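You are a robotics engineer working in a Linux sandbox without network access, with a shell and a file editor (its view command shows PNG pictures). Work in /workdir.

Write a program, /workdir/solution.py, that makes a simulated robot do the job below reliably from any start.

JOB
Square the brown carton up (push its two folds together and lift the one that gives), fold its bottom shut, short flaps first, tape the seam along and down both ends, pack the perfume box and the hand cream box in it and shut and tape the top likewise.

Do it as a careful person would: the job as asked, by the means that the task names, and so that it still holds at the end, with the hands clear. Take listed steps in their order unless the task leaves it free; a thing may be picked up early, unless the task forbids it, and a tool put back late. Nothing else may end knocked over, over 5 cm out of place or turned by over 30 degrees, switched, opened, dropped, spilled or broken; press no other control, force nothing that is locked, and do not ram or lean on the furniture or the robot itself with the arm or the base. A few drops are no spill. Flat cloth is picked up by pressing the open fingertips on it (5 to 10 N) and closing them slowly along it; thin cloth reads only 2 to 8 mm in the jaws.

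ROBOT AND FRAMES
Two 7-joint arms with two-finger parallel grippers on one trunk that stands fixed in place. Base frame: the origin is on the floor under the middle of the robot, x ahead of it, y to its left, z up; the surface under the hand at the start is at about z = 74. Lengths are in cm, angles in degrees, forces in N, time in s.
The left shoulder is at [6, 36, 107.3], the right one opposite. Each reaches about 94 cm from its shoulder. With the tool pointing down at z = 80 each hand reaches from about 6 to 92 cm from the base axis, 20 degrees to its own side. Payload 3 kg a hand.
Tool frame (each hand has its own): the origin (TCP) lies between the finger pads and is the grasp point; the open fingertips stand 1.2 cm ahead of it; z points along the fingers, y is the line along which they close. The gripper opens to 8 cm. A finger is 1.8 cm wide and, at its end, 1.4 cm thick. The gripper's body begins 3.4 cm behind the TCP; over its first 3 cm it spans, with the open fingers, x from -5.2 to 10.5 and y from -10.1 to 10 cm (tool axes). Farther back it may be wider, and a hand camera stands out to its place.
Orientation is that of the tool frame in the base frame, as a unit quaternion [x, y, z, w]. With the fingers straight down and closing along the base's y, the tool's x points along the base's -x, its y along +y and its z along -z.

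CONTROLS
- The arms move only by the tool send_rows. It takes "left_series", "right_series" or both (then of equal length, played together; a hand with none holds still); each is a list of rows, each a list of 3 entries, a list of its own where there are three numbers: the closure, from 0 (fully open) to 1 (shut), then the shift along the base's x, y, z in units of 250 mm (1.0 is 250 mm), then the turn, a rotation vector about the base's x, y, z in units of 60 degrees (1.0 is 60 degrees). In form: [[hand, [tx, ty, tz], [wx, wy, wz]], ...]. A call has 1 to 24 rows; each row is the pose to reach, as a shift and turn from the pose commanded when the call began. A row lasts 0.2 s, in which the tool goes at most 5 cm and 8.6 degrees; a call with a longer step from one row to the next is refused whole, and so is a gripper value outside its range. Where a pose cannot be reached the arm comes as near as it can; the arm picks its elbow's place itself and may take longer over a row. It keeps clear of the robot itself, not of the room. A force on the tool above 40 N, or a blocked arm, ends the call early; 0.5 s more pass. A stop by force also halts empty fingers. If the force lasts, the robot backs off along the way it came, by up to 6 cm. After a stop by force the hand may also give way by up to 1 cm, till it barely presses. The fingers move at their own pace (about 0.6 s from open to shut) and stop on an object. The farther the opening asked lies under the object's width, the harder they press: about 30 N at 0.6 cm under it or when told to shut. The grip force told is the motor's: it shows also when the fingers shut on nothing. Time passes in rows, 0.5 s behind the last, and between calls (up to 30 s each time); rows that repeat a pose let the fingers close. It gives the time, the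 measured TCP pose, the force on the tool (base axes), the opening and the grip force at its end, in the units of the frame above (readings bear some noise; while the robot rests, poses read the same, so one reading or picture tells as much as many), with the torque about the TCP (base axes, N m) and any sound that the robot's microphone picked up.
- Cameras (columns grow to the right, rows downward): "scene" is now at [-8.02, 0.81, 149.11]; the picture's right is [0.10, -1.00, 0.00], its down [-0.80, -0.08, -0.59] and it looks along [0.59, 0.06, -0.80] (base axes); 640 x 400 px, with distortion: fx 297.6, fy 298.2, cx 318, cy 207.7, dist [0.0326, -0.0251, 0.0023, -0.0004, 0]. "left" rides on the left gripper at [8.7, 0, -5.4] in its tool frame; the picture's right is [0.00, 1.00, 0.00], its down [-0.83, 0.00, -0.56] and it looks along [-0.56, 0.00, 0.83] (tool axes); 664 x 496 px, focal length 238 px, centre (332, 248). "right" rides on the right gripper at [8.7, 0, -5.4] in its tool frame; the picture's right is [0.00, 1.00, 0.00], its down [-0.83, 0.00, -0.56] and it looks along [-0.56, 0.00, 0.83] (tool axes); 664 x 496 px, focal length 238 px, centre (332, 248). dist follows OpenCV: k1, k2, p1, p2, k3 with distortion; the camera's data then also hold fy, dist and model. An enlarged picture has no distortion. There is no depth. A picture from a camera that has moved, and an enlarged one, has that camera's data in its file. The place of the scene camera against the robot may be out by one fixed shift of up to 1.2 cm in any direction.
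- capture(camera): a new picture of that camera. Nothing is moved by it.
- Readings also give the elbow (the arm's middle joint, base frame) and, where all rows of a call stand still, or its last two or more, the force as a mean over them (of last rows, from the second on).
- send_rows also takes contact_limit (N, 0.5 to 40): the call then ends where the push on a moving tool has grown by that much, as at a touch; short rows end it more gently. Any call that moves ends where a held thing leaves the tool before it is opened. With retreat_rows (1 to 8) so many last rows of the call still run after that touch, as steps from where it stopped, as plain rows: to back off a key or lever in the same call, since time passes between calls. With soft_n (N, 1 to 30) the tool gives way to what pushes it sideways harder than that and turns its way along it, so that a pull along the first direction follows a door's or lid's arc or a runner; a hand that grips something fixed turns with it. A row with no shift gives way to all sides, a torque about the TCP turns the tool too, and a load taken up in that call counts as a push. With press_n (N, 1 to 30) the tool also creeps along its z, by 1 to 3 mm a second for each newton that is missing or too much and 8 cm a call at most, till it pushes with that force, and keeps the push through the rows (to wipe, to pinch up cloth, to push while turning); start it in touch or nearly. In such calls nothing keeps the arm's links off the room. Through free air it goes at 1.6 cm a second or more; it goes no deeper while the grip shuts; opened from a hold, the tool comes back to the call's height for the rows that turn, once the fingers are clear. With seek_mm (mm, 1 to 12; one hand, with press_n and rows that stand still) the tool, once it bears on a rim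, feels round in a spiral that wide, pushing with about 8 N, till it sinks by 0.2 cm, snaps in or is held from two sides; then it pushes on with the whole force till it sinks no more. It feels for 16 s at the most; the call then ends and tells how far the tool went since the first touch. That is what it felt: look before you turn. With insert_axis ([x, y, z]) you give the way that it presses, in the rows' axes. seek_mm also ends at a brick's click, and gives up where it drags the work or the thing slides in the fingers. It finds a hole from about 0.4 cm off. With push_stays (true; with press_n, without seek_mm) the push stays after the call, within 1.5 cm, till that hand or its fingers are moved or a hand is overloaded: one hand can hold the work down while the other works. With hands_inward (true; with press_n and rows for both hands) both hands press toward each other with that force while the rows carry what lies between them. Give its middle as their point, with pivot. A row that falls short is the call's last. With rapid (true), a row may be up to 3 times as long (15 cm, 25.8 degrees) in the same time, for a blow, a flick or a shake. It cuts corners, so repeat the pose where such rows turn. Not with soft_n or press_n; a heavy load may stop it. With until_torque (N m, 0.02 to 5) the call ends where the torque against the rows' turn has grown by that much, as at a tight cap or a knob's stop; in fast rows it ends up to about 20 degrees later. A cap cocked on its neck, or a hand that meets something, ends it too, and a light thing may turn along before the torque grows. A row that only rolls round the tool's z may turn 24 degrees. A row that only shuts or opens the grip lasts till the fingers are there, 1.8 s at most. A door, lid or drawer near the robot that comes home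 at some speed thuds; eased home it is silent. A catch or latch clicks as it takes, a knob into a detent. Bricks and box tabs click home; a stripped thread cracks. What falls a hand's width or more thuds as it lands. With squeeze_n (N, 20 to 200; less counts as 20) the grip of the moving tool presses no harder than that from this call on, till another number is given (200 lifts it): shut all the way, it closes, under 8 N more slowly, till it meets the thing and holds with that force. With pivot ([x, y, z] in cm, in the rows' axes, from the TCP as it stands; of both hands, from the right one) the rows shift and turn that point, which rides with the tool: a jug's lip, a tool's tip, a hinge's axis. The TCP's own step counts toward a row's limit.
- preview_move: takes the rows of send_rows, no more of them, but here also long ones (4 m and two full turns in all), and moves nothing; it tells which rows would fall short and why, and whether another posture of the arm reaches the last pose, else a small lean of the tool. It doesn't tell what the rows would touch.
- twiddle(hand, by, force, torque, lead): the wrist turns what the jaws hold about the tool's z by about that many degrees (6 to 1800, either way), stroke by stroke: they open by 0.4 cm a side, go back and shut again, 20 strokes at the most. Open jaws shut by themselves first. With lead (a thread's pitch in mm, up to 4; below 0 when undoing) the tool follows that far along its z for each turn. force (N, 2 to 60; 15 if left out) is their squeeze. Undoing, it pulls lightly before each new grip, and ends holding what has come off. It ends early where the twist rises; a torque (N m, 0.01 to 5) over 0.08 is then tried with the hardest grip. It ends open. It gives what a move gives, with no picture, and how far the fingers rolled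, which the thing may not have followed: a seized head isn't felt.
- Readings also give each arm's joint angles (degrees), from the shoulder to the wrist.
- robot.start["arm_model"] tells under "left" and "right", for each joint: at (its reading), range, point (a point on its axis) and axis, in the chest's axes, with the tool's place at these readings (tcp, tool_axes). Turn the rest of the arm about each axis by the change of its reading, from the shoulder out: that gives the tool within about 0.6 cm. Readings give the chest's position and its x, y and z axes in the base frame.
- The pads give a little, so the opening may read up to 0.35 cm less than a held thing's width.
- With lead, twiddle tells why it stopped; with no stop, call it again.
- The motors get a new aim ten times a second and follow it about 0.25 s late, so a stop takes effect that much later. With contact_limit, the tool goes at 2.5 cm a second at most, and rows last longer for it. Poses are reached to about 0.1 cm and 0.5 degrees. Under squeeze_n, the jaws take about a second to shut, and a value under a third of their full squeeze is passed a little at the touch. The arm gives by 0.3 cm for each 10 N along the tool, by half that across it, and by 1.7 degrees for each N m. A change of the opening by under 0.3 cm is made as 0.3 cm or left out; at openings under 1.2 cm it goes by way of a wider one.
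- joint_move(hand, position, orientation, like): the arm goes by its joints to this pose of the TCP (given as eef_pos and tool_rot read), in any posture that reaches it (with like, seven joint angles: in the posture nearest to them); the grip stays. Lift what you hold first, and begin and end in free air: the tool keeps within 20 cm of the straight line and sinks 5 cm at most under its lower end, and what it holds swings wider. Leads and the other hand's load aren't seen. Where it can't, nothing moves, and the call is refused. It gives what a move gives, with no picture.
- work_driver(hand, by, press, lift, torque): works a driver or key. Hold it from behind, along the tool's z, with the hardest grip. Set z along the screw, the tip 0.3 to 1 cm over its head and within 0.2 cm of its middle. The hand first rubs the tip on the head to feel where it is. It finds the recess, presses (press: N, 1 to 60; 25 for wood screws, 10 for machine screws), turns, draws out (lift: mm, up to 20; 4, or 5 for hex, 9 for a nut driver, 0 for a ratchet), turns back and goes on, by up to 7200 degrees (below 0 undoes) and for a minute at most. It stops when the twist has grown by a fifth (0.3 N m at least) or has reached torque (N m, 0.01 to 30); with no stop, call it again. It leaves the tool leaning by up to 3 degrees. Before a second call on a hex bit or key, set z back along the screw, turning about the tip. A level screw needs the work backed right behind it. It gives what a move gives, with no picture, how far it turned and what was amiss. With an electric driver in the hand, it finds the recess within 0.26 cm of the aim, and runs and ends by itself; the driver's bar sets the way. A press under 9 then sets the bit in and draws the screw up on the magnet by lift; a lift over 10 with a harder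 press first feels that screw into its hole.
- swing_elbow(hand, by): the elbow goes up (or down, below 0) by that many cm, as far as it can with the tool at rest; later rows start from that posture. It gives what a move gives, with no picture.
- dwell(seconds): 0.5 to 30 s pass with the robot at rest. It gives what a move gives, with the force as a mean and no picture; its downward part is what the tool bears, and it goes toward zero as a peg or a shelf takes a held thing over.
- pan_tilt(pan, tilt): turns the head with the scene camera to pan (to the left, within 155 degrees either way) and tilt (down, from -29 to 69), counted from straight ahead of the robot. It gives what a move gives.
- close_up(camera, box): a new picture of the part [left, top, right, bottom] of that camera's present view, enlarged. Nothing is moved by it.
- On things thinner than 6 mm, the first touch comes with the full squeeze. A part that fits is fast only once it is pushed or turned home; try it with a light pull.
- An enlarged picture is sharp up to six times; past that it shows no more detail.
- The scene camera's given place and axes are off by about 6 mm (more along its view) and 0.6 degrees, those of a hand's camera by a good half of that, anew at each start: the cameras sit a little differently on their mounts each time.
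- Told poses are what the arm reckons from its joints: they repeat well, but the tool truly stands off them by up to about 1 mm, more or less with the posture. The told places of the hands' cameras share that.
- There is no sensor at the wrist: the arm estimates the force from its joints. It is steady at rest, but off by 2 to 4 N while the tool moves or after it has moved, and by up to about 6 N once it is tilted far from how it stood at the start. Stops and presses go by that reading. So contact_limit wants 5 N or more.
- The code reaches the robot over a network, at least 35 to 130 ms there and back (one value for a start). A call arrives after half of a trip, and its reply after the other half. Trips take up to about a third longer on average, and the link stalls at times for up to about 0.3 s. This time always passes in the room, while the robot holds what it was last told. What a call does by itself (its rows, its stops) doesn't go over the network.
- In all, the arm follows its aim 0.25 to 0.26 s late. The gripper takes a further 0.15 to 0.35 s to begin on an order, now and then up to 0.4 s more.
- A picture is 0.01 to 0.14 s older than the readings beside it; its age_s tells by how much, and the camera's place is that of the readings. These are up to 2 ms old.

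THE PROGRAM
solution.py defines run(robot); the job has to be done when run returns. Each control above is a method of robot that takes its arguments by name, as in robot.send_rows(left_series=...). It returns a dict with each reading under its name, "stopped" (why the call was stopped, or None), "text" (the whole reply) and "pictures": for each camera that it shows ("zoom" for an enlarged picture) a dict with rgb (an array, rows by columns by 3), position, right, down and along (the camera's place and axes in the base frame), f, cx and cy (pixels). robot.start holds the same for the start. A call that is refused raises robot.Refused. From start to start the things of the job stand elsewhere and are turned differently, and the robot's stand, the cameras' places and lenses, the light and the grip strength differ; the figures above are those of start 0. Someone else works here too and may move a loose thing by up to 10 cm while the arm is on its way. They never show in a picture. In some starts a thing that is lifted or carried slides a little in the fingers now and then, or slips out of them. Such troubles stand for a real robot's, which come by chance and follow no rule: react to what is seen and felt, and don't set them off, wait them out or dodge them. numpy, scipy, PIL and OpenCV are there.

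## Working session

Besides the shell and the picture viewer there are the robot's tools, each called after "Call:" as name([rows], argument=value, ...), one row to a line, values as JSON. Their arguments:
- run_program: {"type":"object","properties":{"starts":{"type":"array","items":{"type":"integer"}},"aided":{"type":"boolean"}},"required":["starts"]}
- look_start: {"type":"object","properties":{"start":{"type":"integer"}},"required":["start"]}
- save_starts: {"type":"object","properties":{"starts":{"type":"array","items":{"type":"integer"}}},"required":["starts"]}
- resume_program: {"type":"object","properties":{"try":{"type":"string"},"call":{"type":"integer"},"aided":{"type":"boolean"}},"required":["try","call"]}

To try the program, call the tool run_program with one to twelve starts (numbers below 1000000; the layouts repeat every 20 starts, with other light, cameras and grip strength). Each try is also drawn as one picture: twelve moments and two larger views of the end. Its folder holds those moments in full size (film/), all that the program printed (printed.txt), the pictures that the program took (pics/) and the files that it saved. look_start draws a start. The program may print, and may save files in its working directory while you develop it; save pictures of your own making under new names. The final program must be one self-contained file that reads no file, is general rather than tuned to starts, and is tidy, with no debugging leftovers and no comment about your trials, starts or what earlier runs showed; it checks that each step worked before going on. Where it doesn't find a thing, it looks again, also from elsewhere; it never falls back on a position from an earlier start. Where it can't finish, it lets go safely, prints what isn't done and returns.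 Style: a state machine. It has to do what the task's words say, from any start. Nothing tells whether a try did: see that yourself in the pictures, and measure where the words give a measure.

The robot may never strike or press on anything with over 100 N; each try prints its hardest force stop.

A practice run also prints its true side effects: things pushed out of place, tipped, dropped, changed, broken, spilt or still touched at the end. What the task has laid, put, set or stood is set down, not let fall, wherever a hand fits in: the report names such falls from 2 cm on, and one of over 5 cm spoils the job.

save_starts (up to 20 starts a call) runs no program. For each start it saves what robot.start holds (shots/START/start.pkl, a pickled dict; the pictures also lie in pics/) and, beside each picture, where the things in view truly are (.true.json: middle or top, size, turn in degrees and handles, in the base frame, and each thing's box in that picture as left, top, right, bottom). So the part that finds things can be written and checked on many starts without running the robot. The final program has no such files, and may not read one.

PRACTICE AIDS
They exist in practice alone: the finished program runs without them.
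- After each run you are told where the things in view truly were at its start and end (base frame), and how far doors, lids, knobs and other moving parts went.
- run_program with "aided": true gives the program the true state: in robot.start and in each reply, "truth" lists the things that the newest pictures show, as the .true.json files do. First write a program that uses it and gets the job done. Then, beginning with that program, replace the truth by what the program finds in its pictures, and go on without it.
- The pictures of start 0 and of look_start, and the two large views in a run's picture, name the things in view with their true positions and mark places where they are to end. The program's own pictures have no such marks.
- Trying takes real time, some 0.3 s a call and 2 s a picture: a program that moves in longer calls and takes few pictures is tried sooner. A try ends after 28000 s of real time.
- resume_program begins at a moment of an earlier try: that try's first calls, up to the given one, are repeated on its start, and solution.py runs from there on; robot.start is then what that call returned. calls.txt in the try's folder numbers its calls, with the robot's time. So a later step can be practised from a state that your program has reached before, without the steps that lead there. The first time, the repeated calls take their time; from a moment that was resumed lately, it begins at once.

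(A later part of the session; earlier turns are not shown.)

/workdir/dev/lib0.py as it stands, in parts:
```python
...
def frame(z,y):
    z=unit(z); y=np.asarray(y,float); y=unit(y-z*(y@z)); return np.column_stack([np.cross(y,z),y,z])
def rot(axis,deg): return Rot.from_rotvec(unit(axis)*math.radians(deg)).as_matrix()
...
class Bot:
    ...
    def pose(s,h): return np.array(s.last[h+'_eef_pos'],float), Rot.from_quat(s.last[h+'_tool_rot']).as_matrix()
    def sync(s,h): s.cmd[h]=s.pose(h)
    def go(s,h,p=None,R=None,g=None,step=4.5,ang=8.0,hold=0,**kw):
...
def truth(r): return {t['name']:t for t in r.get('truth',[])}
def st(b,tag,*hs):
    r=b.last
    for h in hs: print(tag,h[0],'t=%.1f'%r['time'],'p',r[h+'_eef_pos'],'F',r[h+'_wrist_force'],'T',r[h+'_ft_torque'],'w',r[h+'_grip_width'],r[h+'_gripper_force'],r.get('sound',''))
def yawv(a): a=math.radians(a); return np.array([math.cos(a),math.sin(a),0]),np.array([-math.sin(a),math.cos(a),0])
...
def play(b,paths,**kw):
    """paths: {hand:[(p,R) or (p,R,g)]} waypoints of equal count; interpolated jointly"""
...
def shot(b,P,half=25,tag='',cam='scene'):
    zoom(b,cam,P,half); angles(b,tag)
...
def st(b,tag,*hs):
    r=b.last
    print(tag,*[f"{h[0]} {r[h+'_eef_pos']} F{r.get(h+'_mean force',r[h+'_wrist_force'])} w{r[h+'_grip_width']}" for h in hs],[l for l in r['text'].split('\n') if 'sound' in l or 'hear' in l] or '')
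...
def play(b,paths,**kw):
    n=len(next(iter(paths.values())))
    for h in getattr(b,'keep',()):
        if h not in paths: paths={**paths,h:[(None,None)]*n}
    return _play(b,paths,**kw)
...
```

View /workdir/dev/a.png

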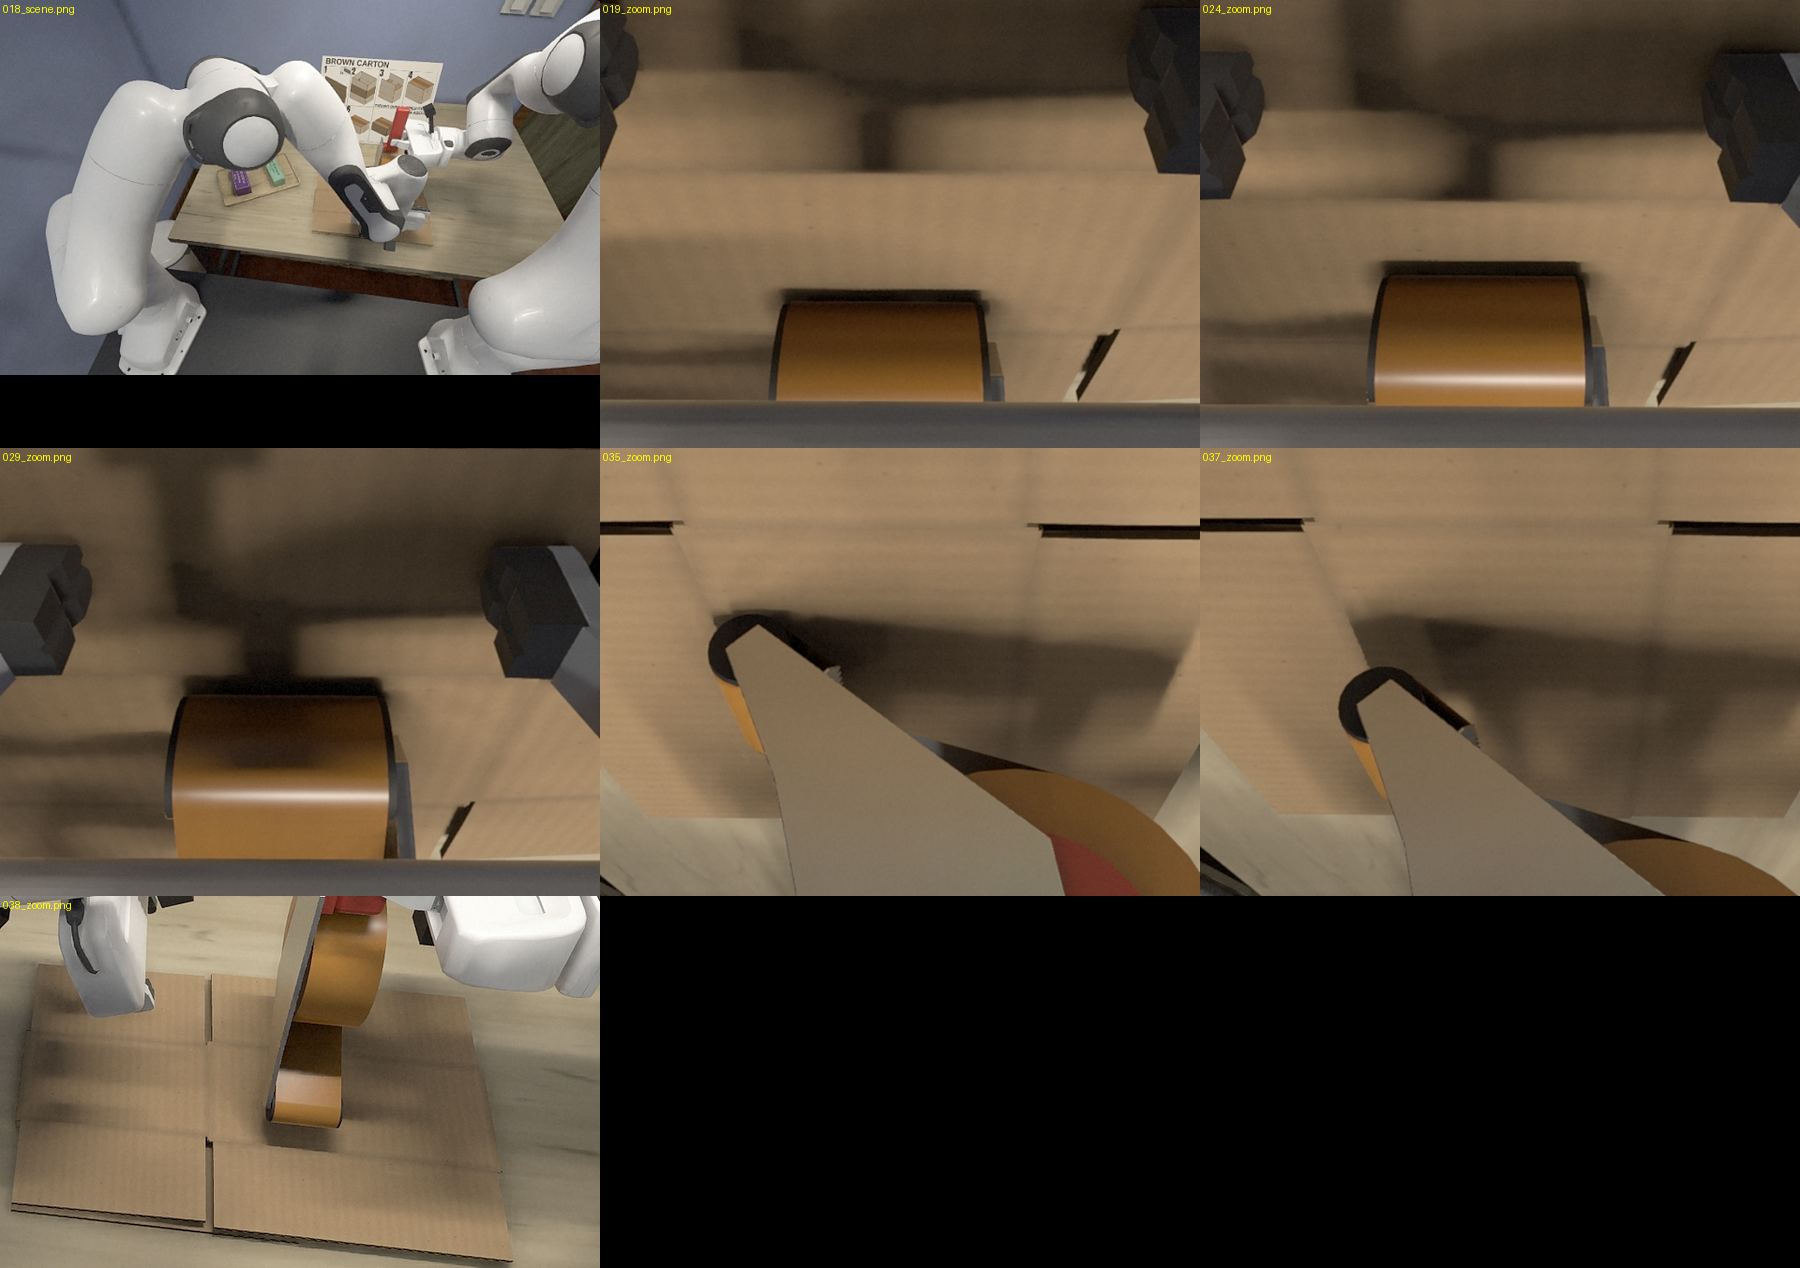

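```bash
cd /workdir
sed -n '/^def run/,$p' runs/010_start3/solution.py; cat runs/010_start3/printed.txt; sed -n '/^def run/,$p' runs/011_start3/solution.py; cat runs/011_start3/printed.txt
```

```text
def run(robot):
    b=Bot(robot); T=truth(robot.start); t=T['brown carton inside']; u,v=yawv(t['yaw'])
    o=np.array(T['brown carton left wall']['pivot'])-15*u; o[2]=74
    C=lambda x,y,z: o+u*x+v*y+Z*z
    E=np.array([-0.85,0,1.1])
    def L(x,z,a=6): R=rot(v,-a)@frame(-Z,np.cross(-Z,-u)); return (C(x,0,z)-R@E,R,1)
    def Rr(x,z,a=6): R=rot(v,a)@frame(-Z,np.cross(-Z,u)); return (C(x,0,z)-R@E,R,1)
    zl,zr=0.35,0.9
    play(b,{'left':[L(-1.5,10),L(-1.5,zl)],'right':[Rr(38.5,10),Rr(38.5,zr)]})
    play(b,{'left':[L(0.7,zl)],'right':[Rr(37-0.7,zr)]},step=0.3,hold=3)
    cs=lambda a:(15*math.cos(math.radians(a)),15*math.sin(math.radians(a)))
    As=[3,4,6,8,10,13,16,20,25,30,35,40,45]
    d=lambda a:np.interp(a,[2,8,20,35],[0.7,0.6,0.15,0.0])
    play(b,{'left':[L(d(a),zl) for a in As],'right':[Rr(22+cs(a)[0]-d(a),0.37+cs(a)[1]) for a in As]},hold=3); st(b,45,'left','right'); shot(b,C(18,0,5),28,45)
    S=8
    play(b,{'left':[L(0.5,zl+0.8),L(S,zl+0.8),L(S,zl+0.8,20),L(S,0.9,30)],'right':[Rr(22+s+cs(45)[0],0.37+cs(45)[1]) for s in (0.5,S,S,S)]},step=1,ang=4,hold=2); st(b,'S','left','right'); shot(b,C(18,0,5),28,'slid')
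    As=np.linspace(48,84,13)
    play(b,{'right':[Rr(22+S+cs(a)[0],0.37+cs(a)[1]) for a in As]},hold=3); st(b,84,'left','right'); shot(b,C(18,0,5),28,84)
    b.go('right',press_n=14,hold=8); b.sync('right'); st(b,'press','left','right')
    b.go('left',b.cmd['left'][0]-u*2+Z*3,step=1); b.go('left',b.cmd['left'][0]-u*8+Z*12,hold=2); st(b,'alone','left','right'); shot(b,C(18,0,5),28,'alone')
    p0=b.cmd['right'][0]; a0=84
    arc=lambda a:(p0+u*(cs(a)[0]-cs(a0)[0])+Z*(cs(a)[1]-cs(a0)[1]),None)
    play(b,{'right':[arc(a) for a in np.linspace(86,120,18)]},hold=3,press_n=14); b.sync('right'); st(b,120,'right'); shot(b,C(18,0,5),28,120)
    p0=b.cmd['right'][0]; a0=120
    play(b,{'right':[(arc(a)[0]+Z*(120-a)*0.04,None) for a in np.linspace(118,90,15)]},hold=3); st(b,120,'right'); shot(b,C(18,0,5),28,'back')
    b.go('right',b.cmd['right'][0]+Z*8); shot(b,C(18,0,5),28,'free')
    b.last=robot.dwell(seconds=20); shot(b,C(18,0,5),28,'later')
45 l [45.58, 3.61, 75.31] F[0.32, 6.2, 1.1] w0.0 r [45.56, -31.19, 86.01] F[-0.37, -3.05, 1.63] w0.0 
ANG 45 Kw=136 lw=44 | [45.5, -8.5, 74.2] -90.0 0
S l [45.53, -4.17, 75.52] F[-0.94, 6.91, -0.62] w0.0 r [45.5, -39.14, 86.04] F[0.76, -4.16, 2.86] w0.0 
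ANG slid Kw=134 lw=46 | [45.4, -16.5, 74.5] -90.0 2
84 l [45.56, -4.14, 75.52] F[-0.64, 8.2, -0.41] w0.0 r [45.52, -30.11, 90.45] F[1.03, -4.07, 7.15] w0.0 
ANG 84 Kw=92 lw=88 rw=88 | [45.4, -17.2, 74.5] -90.0 2
press l [45.56, -4.13, 75.52] F[-0.42, 8.2, -0.68] w0.0 r [45.62, -30.1, 90.44] F[0.41, -4.58, 12.9] w0.0 
alone l [45.53, 5.78, 90.49] F[-2.84, 1.29, -0.26] w0.0 r [45.62, -30.01, 90.44] F[-0.6, -2.01, 12.69] w0.0 
ANG alone Kw=94 lw=86 rw=86 | [45.4, -17.1, 74.2] -90.0 0
120 r [45.56, -20.81, 87.73] F[0.58, 1.77, 5.21] w0.0 
ANG 120 Kw=53 lw=127 rw=127 | [45.4, -17.8, 74.2] -90.0 0
120 r [45.52, -28.4, 90.76] F[0.98, 0.51, 1.02] w0.0 
ANG back Kw=85 lw=95 rw=95 | [45.3, -17.6, 74.2] -90.0 0
ANG free Kw=112 lw=68 rw=68 | [45.3, -17.6, 74.2] -90.0 0
ANG later Kw=113 lw=67 rw=67 | [45.3, -17.6, 74.2] -90.0 0
def run(robot):
    b=Bot(robot); u,v=yawv(-90); o=np.array([45.4,-6.8,74])
    C=lambda x,y,z: o+u*x+v*y+Z*z
    b.grip={'left':1,'right':1}
    cs=lambda a:(15*math.cos(math.radians(a)),15*math.sin(math.radians(a)))
    p0=b.cmd['right'][0]; a0=127
    arc=lambda a:(p0+u*(cs(a)[0]-cs(a0)[0]+5*min(1,(a-a0)/10))+Z*(cs(a)[1]-cs(a0)[1]),None)
    b.go('left',b.cmd['left'][0]+Z*12)
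    play(b,{'right':[arc(a) for a in np.linspace(129,155,13)]},hold=3); st(b,155,'right'); shot(b,C(10,0,5),28,155)
    play(b,{'right':[(arc(a)[0]+u*(5-5*min(1,(a-a0)/10))+Z*(155-a)*0.04,None) for a in np.linspace(152,92,20)]},hold=3); st(b,120,'right')
    b.go('right',b.cmd['right'][0]+Z*8); shot(b,C(14,0,5),28,'free')
    b.last=robot.dwell(seconds=20); shot(b,C(14,0,5),28,'later')
    t=b.truth['brown carton back bottom flap']; H=np.array(t['pivot']); print(t)
    R=frame(-Z,u); R=R if R[0,0]<0 else frame(-Z,-u)
    R=rot(u,0)@R
    # push the upper long flap down with the fingertip
    def f(a,r=6.3):
        a=math.radians(a); n=Z*math.cos(a)-v*math.sin(a); d=-v*math.cos(a)-Z*math.sin(a)
        tilt=min(math.degrees(a),50); Q=rot([0,1,0],-tilt)@rot(Z,180)@DOWN if False else rot([0,1,0],-tilt)@DOWN
        return (H+d*r+n*0.4-Q@np.array([0,0,1.1])+n*0.8*math.sin(a-math.radians(tilt)),Q)
    b.go('right',f(0)[0]+Z*8,f(0)[1])
    for top in (30,50):
        play(b,{'right':[f(a) for a in np.linspace(-5,top,10)]},hold=3); st(b,top,'right'); shot(b,C(14,0,5),28,top)
        play(b,{'right':[f(a) for a in np.linspace(top,-10,10)]},hold=3); shot(b,C(14,0,5),28,'rel')
STOP stopped in row 9 (right hand): the force on the tool passed its limit at 52 N (the readings are from after the stop); the commanded pose is now the measured one
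155 r [45.74, -23.56, 86.35] F[0.9, 1.6, 2.7] w0.99 
ANG 155 Kw=45 lw=135 rw=135 | [45.6, -22.1, 74.2] -90.0 0
STOP stopped in row 2 (right hand): the force on the tool passed its limit at 49 N (the readings are from after the stop); the commanded pose is now the measured one
120 r [46.01, -23.16, 86.32] F[-1.6, 1.8, 6.8] w0.0 
ANG free Kw=92 lw=88 rw=88 | [45.7, -21.0, 74.2] -90.0 0
ANG later Kw=94 lw=86 rw=86 | [45.7, -21.0, 74.2] -90.0 0
{'name': 'brown carton back bottom flap', 'centre': [37.1, -22.0, 89.5], 'handles': [[34.1, -25.5, 89.5]], 'moves': 'turns', 'axis': [0.0, -1.0, 0.0], 'pivot': [40.9, -22.0, 89.5], 'now': 0.0, 'shut_open': [90.0, 0.0]}
30 r [34.67, -22.14, 87.68] F[-0.31, -1.15, 5.15] w0.0 
ANG 30 Kbf=22 Kw=96 fbf=5 lw=84 rw=84 | [47.3, -20.6, 74.7] -90.0 6
ANG rel Kbf=9 Kw=96 fbf=1 lw=84 rw=84 | [47.3, -20.6, 74.2] -90.0 0
50 r [35.64, -22.26, 85.83] F[-4.3, -0.84, 4.01] w0.0 
ANG 50 Kbf=29 Kw=100 fbf=4 lw=80 rbf=-2 rw=80 | [49.2, -20.1, 74.5] -92.0 4
ANG rel Kbf=12 Kw=100 lw=80 rbf=-2 rw=80 | [49.5, -20.2, 74.2] -92.0 0
```

```bash
cd /workdir; cat dev/lib0.py > solution.py; cat >> solution.py <<'E'
def run(robot):
    b=Bot(robot); T=truth(robot.start); t=T['brown carton inside']; u,v=yawv(t['yaw'])
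    o=np.array(T['brown carton left wall']['pivot'])-15*u; o[2]=74
    C=lambda x,y,z: o+u*x+v*y+Z*z
    E=np.array([-0.85,0,1.1])
    def L(x,z,a=6): R=rot(v,-a)@frame(-Z,np.cross(-Z,-u)); return (C(x,0,z)-R@E,R,1)
    def Rr(x,z,a=6): R=rot(v,a)@frame(-Z,np.cross(-Z,u)); return (C(x,0,z)-R@E,R,1)
    zl,zr=0.35,0.9
    play(b,{'left':[L(-1.5,10),L(-1.5,zl)],'right':[Rr(38.5,10),Rr(38.5,zr)]})
    play(b,{'left':[L(0.7,zl)],'right':[Rr(37-0.7,zr)]},step=0.3,hold=3)
    cs=lambda a:(15*math.cos(math.radians(a)),15*math.sin(math.radians(a)))
    As=[3,4,6,8,10,13,16,20,25,30,35,40]
    d=lambda a:np.interp(a,[2,8,20,35],[0.7,0.6,0.15,0.0])
    play(b,{'left':[L(d(a),zl) for a in As],'right':[Rr(22+cs(a)[0]-d(a),0.37+cs(a)[1]) for a in As]},hold=1); st(b,40,'left','right')
    As=np.linspace(42,84,22); S=lambda a:np.interp(a,[42,46,72],[0.3,1,11]); zz=lambda a:np.interp(a,[40,44,84],[zl,1.1,1.1]); ti=lambda a:np.interp(a,[50,62,84],[6,12,28])
    play(b,{'left':[L(S(a),zz(a),ti(a)) for a in As],'right':[Rr(22+S(a)+cs(a)[0],0.37+cs(a)[1]) for a in As]},hold=2); st(b,84,'left','right'); shot(b,C(18,0,5),28,84)
    b.go('right',b.cmd['right'][0]-Z*0.35,hold=2) if 0 else None
    b.keep=['left']; b.go('right',b.cmd['right'][0]-Z*0.35,hold=2); st(b,'press','left','right'); b.keep=['right']
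    b.go('left',b.cmd['left'][0]-u*2+Z*3,step=1); b.go('left',b.cmd['left'][0]-u*12+Z*14,L(0,0,0)[1],hold=2); st(b,'alone','left','right'); shot(b,C(18,0,5),28,'alone'); b.keep=[]
    p0=b.pose('right')[0]; a0=86
    arc=lambda a:(p0+u*(cs(a)[0]-cs(a0)[0])+Z*(cs(a)[1]-cs(a0)[1]),None)
    b.sync('right')
    play(b,{'right':[arc(a) for a in np.linspace(86,130,22)]},hold=2,press_n=14); b.sync('right'); st(b,130,'right'); shot(b,C(18,0,5),28,130)
    for k in range(3):
        b.last=robot.dwell(seconds=5); st(b,'held','right'); shot(b,C(18,0,5),28,'held t=%.0f'%b.last['time'])
    p0=b.pose('right')[0]; a0=132
    play(b,{'right':[(arc(a)[0]+Z*(132-a)*0.04,None) for a in np.linspace(130,90,15)]},hold=1); st(b,90,'right')
    b.go('right',b.cmd['right'][0]+Z*6); shot(b,C(18,0,5),28,'free t=%.0f'%b.last['time'])
    for k in range(2): b.last=robot.dwell(seconds=20); shot(b,C(18,0,5),28,'later')
E
```

```text
(no output)
```

Call:
run_program(starts=[3], aided=true)

```text
start 3: the program ran to its end; ended at 89 s after 24 calls; force stops 0; side effects: none; picture: runs/019_start3/film.png
truly, at the start (base frame, cm): brown carton middle [45.5, -8.5, 74.2], turned -90.0 degrees; perfume box middle [49.5, 28.8, 76.4], turned -154.0 degrees; brown carton inside top [41.2, -8.5, 81.8], turned -90.0 degrees; hand cream box middle [55.3, 18.2, 76.2], turned -149.0 degrees; brown carton back top flap middle [54.1, -23.5, 75.1], turned to 0.0 degrees (shut 90.0, open 0.0); wooden tray middle [52.4, 23.5, 74.6], turned -61.0 degrees; brown carton back wall middle [45.5, -23.5, 75.1], turned to 178.0 degrees (shut 90.0, open 0.0); brown carton front top flap middle [54.1, -8.5, 74.2], turned to 0.0 degrees (shut 90.0, open 0.0); brown carton left top flap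 middle [53.7, -5.0, 74.8], turned to 0.0 degrees (shut 90.0, open 0.0); brown carton left wall middle [45.5, -5.0, 74.8], turned to 2.0 degrees (shut 90.0, open 0.0); carton leaflet middle [85.5, -16.0, 87.3], turned -90.0 degrees; brown carton back bottom flap middle [36.8, -23.5, 75.1], turned to 0.0 degrees (shut 90.0, open 0.0); brown carton front bottom flap middle [36.8, -8.5, 74.2], turned to 0.0 degrees (shut 90.0, open 0.0); brown carton left bottom flap middle [37.2, -5.0, 74.8], turned to 0.0 degrees (shut 90.0, open 0.0); red tape gun middle [47.6, -47.0, 76.9], turned 0.0 degrees
truly, at the end (base frame, cm): brown carton middle [45.2, -20.8, 74.2], turned -90.0 degrees; perfume box middle [49.5, 28.8, 76.4], turned -154.0 degrees; hand cream box middle [55.3, 18.2, 76.2], turned -149.0 degrees; brown carton back wall middle [45.2, -20.2, 89.5], turned to 87.6 degrees (shut 90.0, open 0.0); brown carton right wall middle [45.2, -31.7, 81.9], turned to 92.4 degrees (shut 90.0, open 0.0); brown carton back top flap middle [53.9, -20.2, 89.5], turned to 0.0 degrees (shut 90.0, open 0.0); brown carton back bottom flap middle [36.6, -20.2, 89.5], turned to 0.0 degrees (shut 90.0, open 0.0); brown carton right top flap middle [53.5, -31.7, 81.9], turned to 0.0 degrees (shut 90.0, open 0.0); brown carton right bottom flap middle [37.0, -31.7, 81.9], turned to 0.0 degrees (shut 90.0, open 0.0); brown carton left wall middle [45.3, -9.3, 81.9], turned to 92.4 degrees (shut 90.0, open 0.0); brown carton left top flap middle [53.5, -9.3, 81.9], turned to 0.0 degrees (shut 90.0, open 0.0); brown carton left bottom flap middle [37.0, -9.3, 81.9], turned to 0.0 degrees (shut 90.0, open 0.0); wooden tray middle [52.4, 23.5, 74.6], turned -61.0 degrees; red tape gun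 middle [47.6, -47.0, 76.9], turned 0.0 degrees; brown carton front top flap middle [53.9, -20.9, 74.2], turned to 0.0 degrees (shut 90.0, open 0.0); brown carton front bottom flap middle [36.6, -20.8, 74.2], turned to 0.0 degrees (shut 90.0, open 0.0)
truly, parts that move: brown carton back top flap turns from 90 (shut) to 0 (open) degrees: 0 at the start, 0 to 0 on the way, 0 at the end; brown carton back wall turns from 90 (shut) to 0 (open) degrees: 178 at the start, 45.2 to 178 on the way, 87.6 at the end; brown carton front top flap turns from 90 (shut) to 0 (open) degrees: 0 at the start, 0 to 0 on the way, 0 at the end; brown carton left top flap turns from 90 (shut) to 0 (open) degrees: 0 at the start, 0 to 0 on the way, 0 at the end; brown carton left wall turns from 90 (shut) to 0 (open) degrees: 2 at the start, 2 to 134.8 on the way, 92.4 at the end; brown carton back bottom flap turns from 90 (shut) to 0 (open) degrees: 0 at the start, 0 to 0 on the way, 0 at the end; brown carton front bottom flap turns from 90 (shut) to 0 (open) degrees: 0 at the start, 0 to 0 on the way, 0 at the end; brown carton left bottom flap turns from 90 (shut) to 0 (open) degrees: 0 at the start, 0 to 0 on the way, 0 at the end
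40 l [45.55, 3.6, 75.31] F[0.2, 4.1, 0.6] w0.0 r [45.57, -32.02, 85.04] F[-0.7, -2.9, 1.5] w0.0 
84 l [45.65, -7.05, 75.84] F[-3.71, 6.87, 1.22] w0.0 r [45.57, -33.13, 90.45] F[1.09, -3.98, 4.5] w0.0 
ANG 84 Kw=93 lw=87 rw=87 | [45.4, -20.3, 74.2] -90.0 0
press l [45.64, -7.06, 75.85] F[-3.4, 5.82, 1.44] w0.0 r [45.7, -33.16, 90.46] F[0.89, -3.51, 12.94] w0.0 
alone l [45.49, 6.81, 92.68] F[-2.84, 2.17, -0.25] w0.0 r [45.64, -33.09, 90.45] F[0.27, -3.03, 12.44] w0.0 
ANG alone Kw=93 lw=87 rw=87 | [45.3, -20.3, 74.2] -90.0 0
130 r [45.56, -22.28, 86.41] F[0.61, 1.17, 2.77] w0.0 
ANG 130 Kw=45 lw=135 rw=135 | [45.3, -20.9, 74.2] -90.0 0
held r [45.55, -22.29, 86.4] F[1.33, 1.25, 2.9] w0.0 
ANG held t=31 Kw=45 lw=135 rw=135 | [45.3, -20.9, 74.2] -90.0 0
held r [45.54, -22.3, 86.39] F[1.12, 1.1, 2.66] w0.0 
ANG held t=37 Kw=45 lw=135 rw=135 | [45.3, -20.9, 74.2] -90.0 0
held r [45.54, -22.3, 86.39] F[0.98, 0.98, 2.53] w0.0 
ANG held t=42 Kw=45 lw=135 rw=135 | [45.3, -20.9, 74.2] -90.0 0
90 r [45.5, -32.4, 91.81] F[0.5, 1.6, 1.4] w0.0 
ANG free t=47 Kw=88 lw=92 rw=92 | [45.2, -20.8, 74.2] -90.0 0
ANG later Kw=88 lw=92 rw=92 | [45.2, -20.8, 74.2] -90.0 0
ANG later Kw=88 lw=92 rw=92 | [45.2, -20.8, 74.2] -90.0 0
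```

```bash
cd /workdir
cat > dev/layouts.py <<'E'
import json,numpy as np,cv2,math
edge={0:31,1:50.5,2:39,3:27,4:40,5:30,6:30,7:40,8:31,9:35,10:39,11:40,12:40,13:30,14:31,15:26,16:36,17:30,18:26,19:31}
def load(s):
    T={}
    for c in('scene','left','right'):
        for t in json.load(open(f'/workdir/shots/{s}/pics/000_{c}.true.json'))['things']: T.setdefault(t['name'],t)
    return T
def yv(a): a=math.radians(a); return np.array([math.cos(a),math.sin(a)]),np.array([-math.sin(a),math.cos(a)])
if __name__=='__main__':
  S=3; tiles=[]
  for s in range(20):
    T=load(s); im=np.full((95*S,125*S,3),255,np.uint8)
    px=lambda p:(int((45-p[1])*S),int((112-p[0])*S))
    def poly(P,c): cv2.fillPoly(im,[np.array([px(p) for p in P])],c)
    def box(c,yaw,a,b,col): u,v=yv(yaw); c=np.array(c[:2]); poly([c+u*i*a/2+v*j*b/2 for i,j in((1,1),(1,-1),(-1,-1),(-1,1))],col)
    poly([(edge[s],42),(edge[s],-80),(112,-80),(112,42)],(235,230,210))
    for n,col in(('carton leaflet',(150,150,150)),('wooden tray',(200,170,110)),('perfume box',(90,30,140)),('hand cream box',(90,200,150))):
        if n in T: t=T[n]; box(t['centre'],t['yaw'],t['size'][0],t['size'][1],col)
    t=T['brown carton']; u,v=yv(t['yaw']); box(np.array(t['centre'][:2])+u*7.5,t['yaw'],37,24.8,(170,120,70)); cv2.circle(im,px(np.array(t['centre'][:2])-11*u),4,(0,0,0),-1)
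    g=T['red tape gun']; u,v=yv(g['yaw']); c=np.array(g['centre'][:2])
    cv2.circle(im,px(c+3.6*u+0.8*v),int(5.45*S),(230,140,20),-1); box(c-8.9*u-1.6*v,g['yaw'],12.8,2.3,(220,0,0)); cv2.line(im,px(c+8*u-2*v),px(c+14.15*u-5.05*v),(0,0,0),6)
    for x in range(20,111,10):
        for y in range(-80,41,10): cv2.circle(im,px((x,y)),2 if y==0 or x==50 else 1,(0,0,255),-1)
    cv2.putText(im,str(s),(5,25),0,0.9,(0,0,0),2); tiles.append(cv2.copyMakeBorder(im,1,1,1,1,0))
  cv2.imwrite('/workdir/dev/a.png',np.vstack([np.hstack(tiles[i:i+5]) for i in range(0,20,5)])[...,::-1])
E
python3 dev/layouts.py
```

```text
Traceback (most recent call last):
  File "/workdir/dev/layouts.py", line 19, in <module>
    t=T['brown carton']; u,v=yv(t['yaw']); box(np.array(t['centre'][:2])+u*7.5,t['yaw'],37,24.8,(170,120,70)); cv2.circle(im,px(np.array(t['centre'][:2])-11*u),4,(0,0,0),-1)
      ~^^^^^^^^^^^^^^^^
KeyError: 'brown carton'
```

View /workdir/dev/a.png

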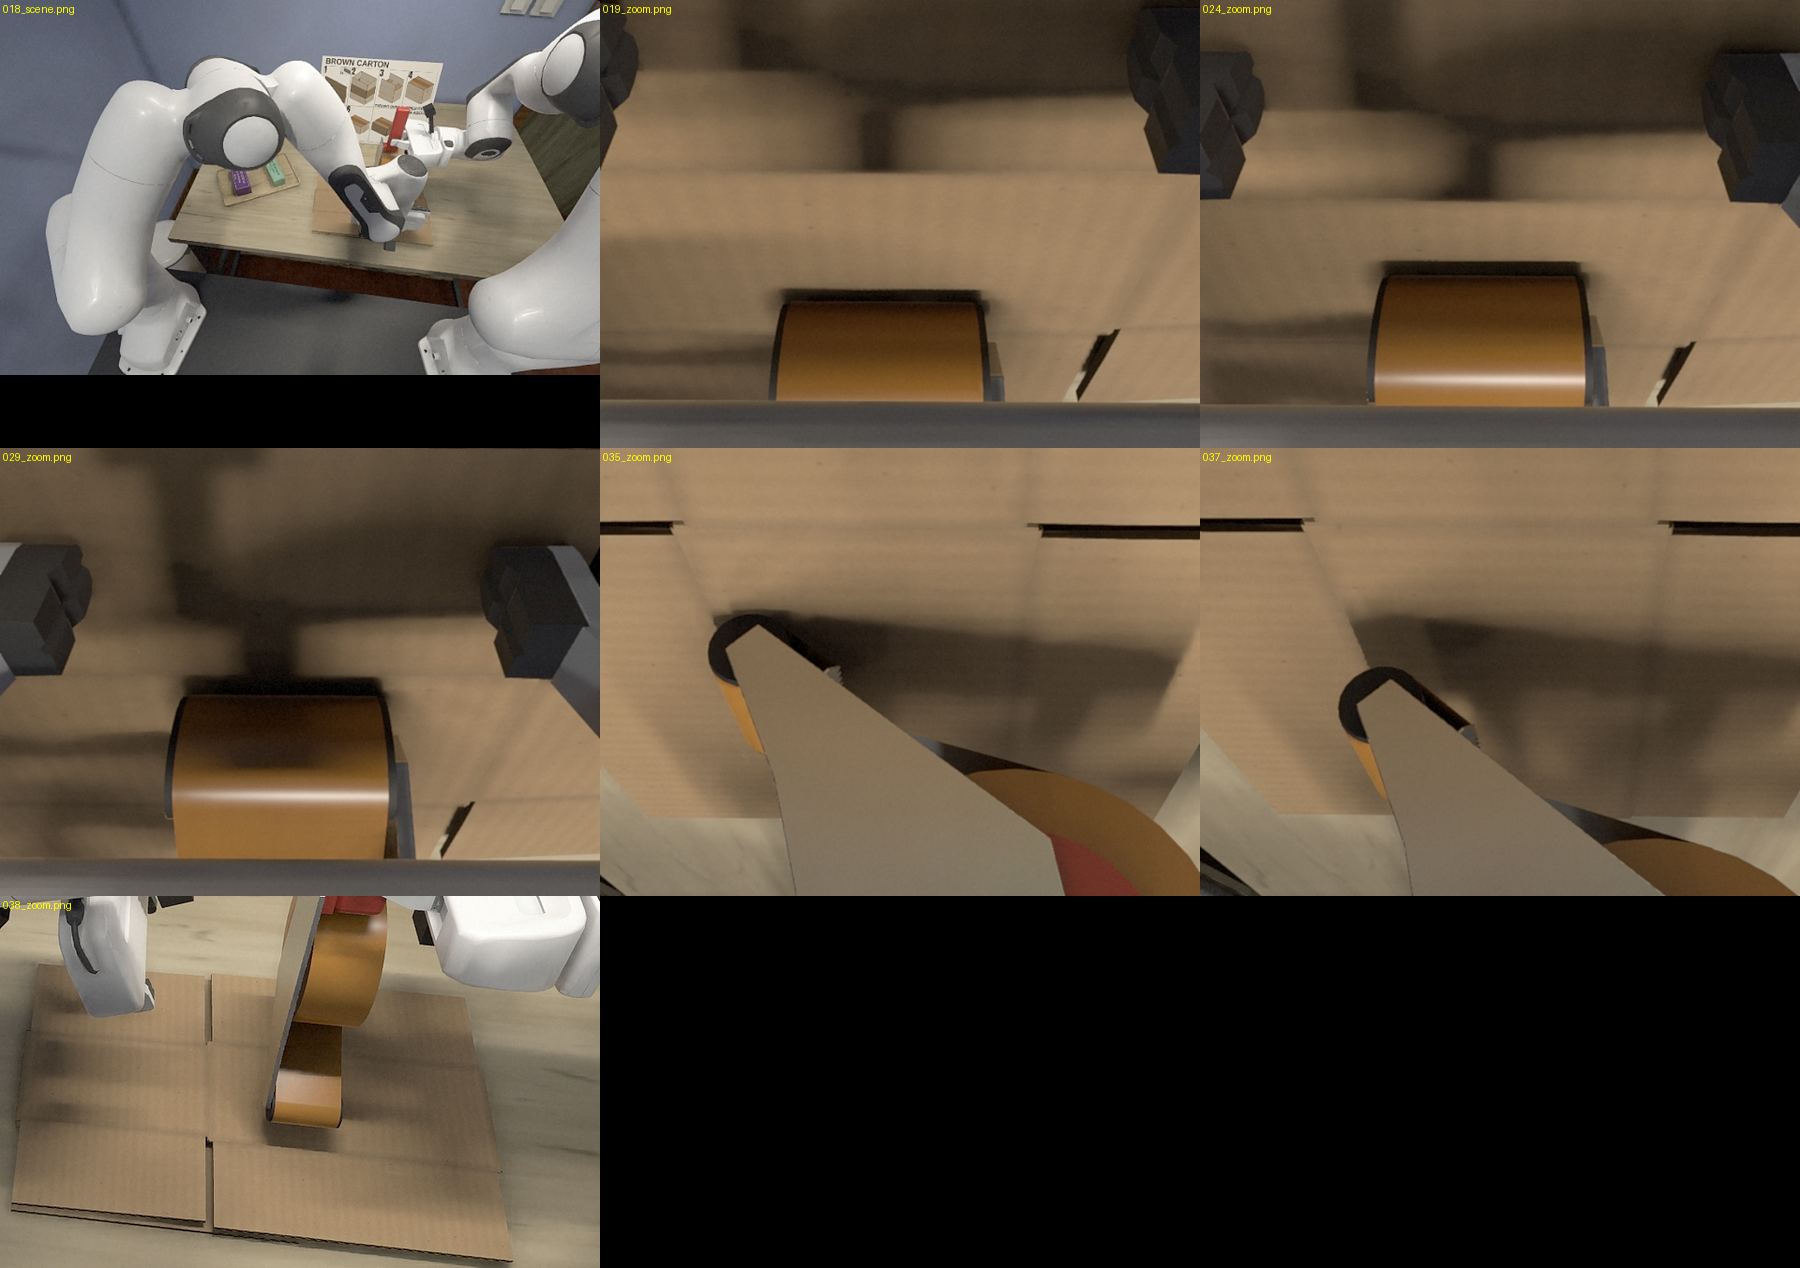

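```bash
cd /workdir; python3 - <<'E'
s=open('dev/layouts.py').read()
s=s.replace("    return T\n","""    if 'brown carton' not in T:
        t=T.get('brown carton inside')
        if t is not None:
            yaw=t['yaw']; u,v=yv(yaw); c=np.array(t['top'][:2])+4.3*v
        else:
            print(s,list(T)); yaw=0; c=np.array([0,0])
        T['brown carton']=dict(centre=[c[0],c[1],74.2],yaw=yaw)
    return T
""")
open('dev/layouts.py','w').write(s)
E
python3 dev/layouts.py
```

```text
Traceback (most recent call last):
  File "/workdir/dev/layouts.py", line 27, in <module>
    g=T['red tape gun']; u,v=yv(g['yaw']); c=np.array(g['centre'][:2])
      ~^^^^^^^^^^^^^^^^
KeyError: 'red tape gun'
```

View /workdir/dev/a.png

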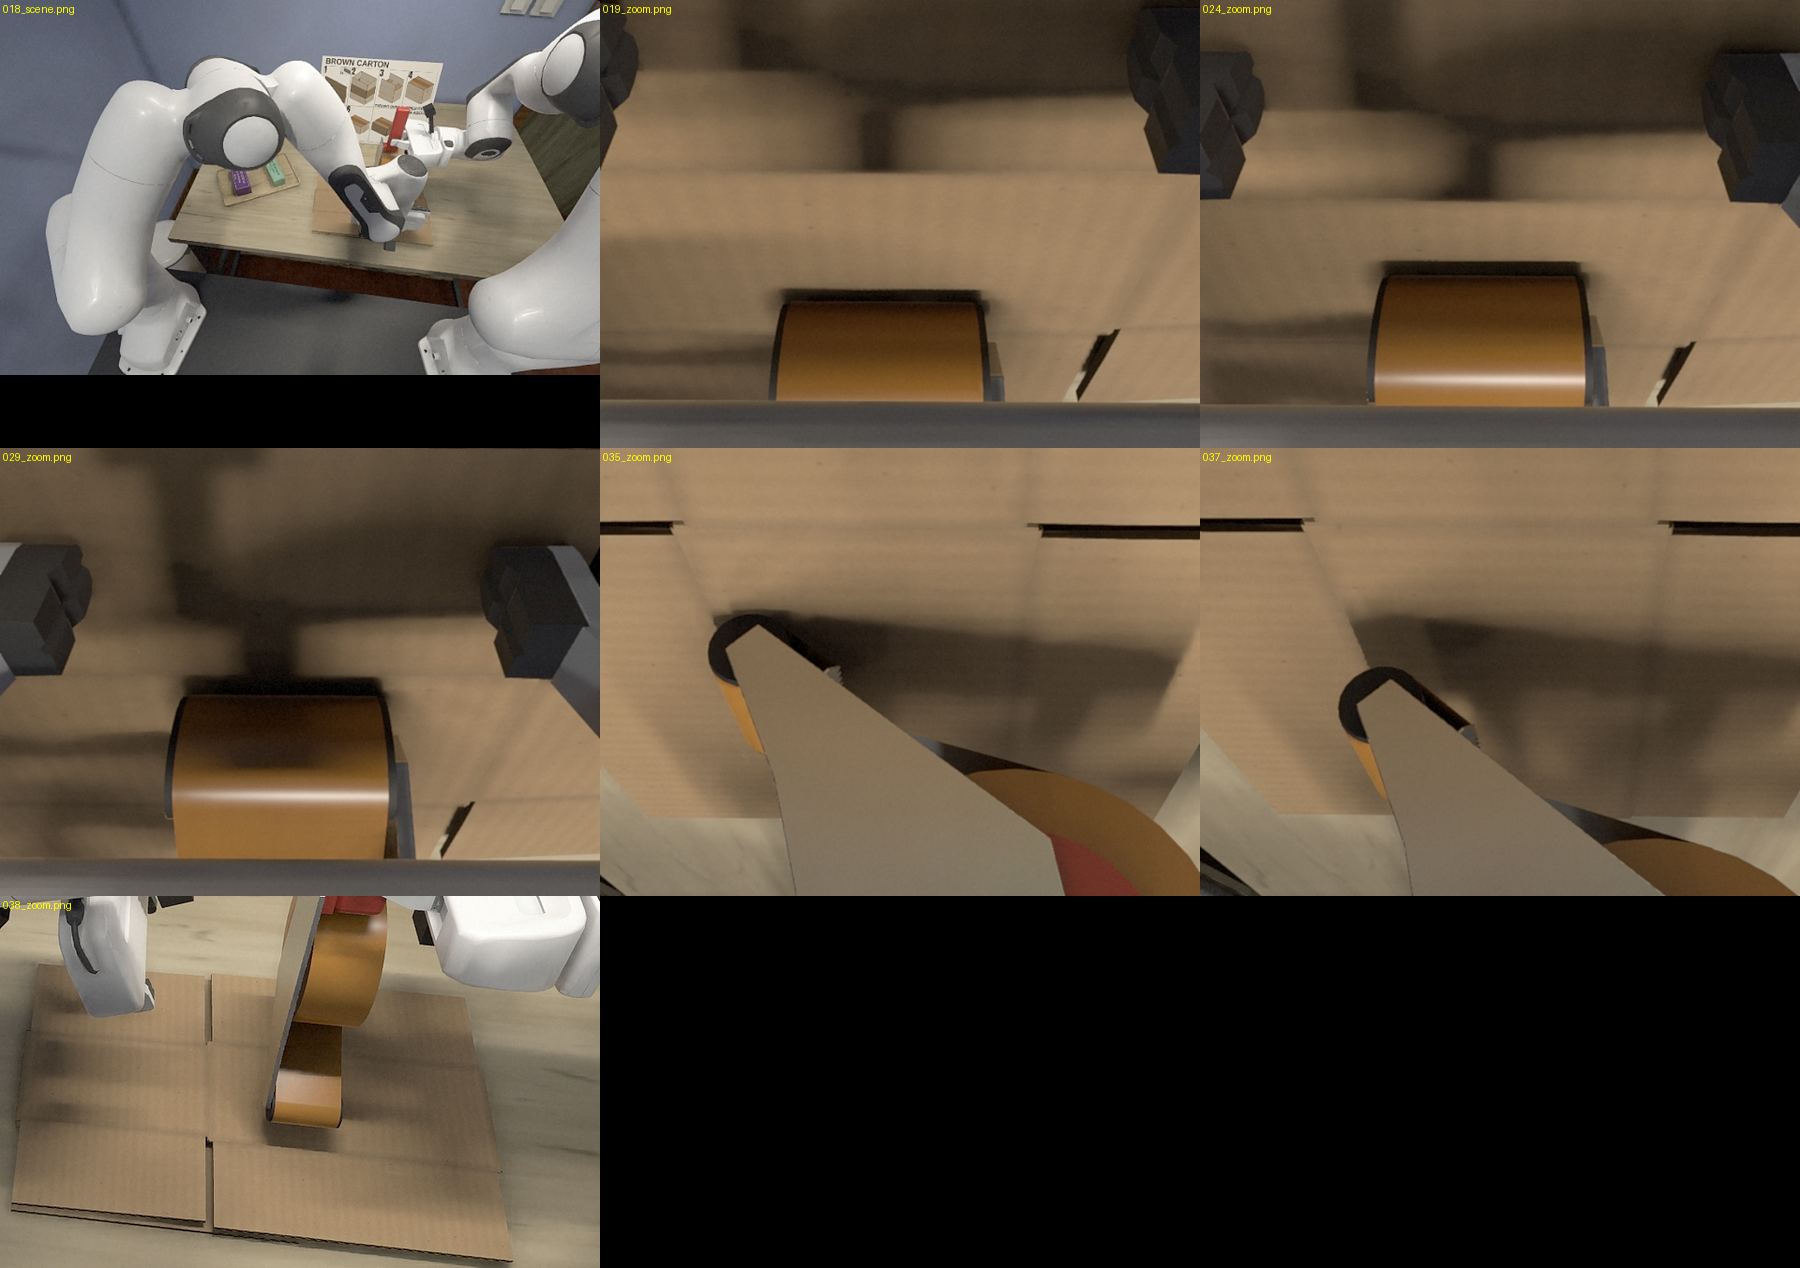

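```bash
cd /workdir; sed -i "s/g=T\['red tape gun'\];/g=T.get('red tape gun',dict(yaw=0,centre=[0,0]));/" dev/layouts.py; python3 dev/layouts.py && echo ok
```

```text
ok
```

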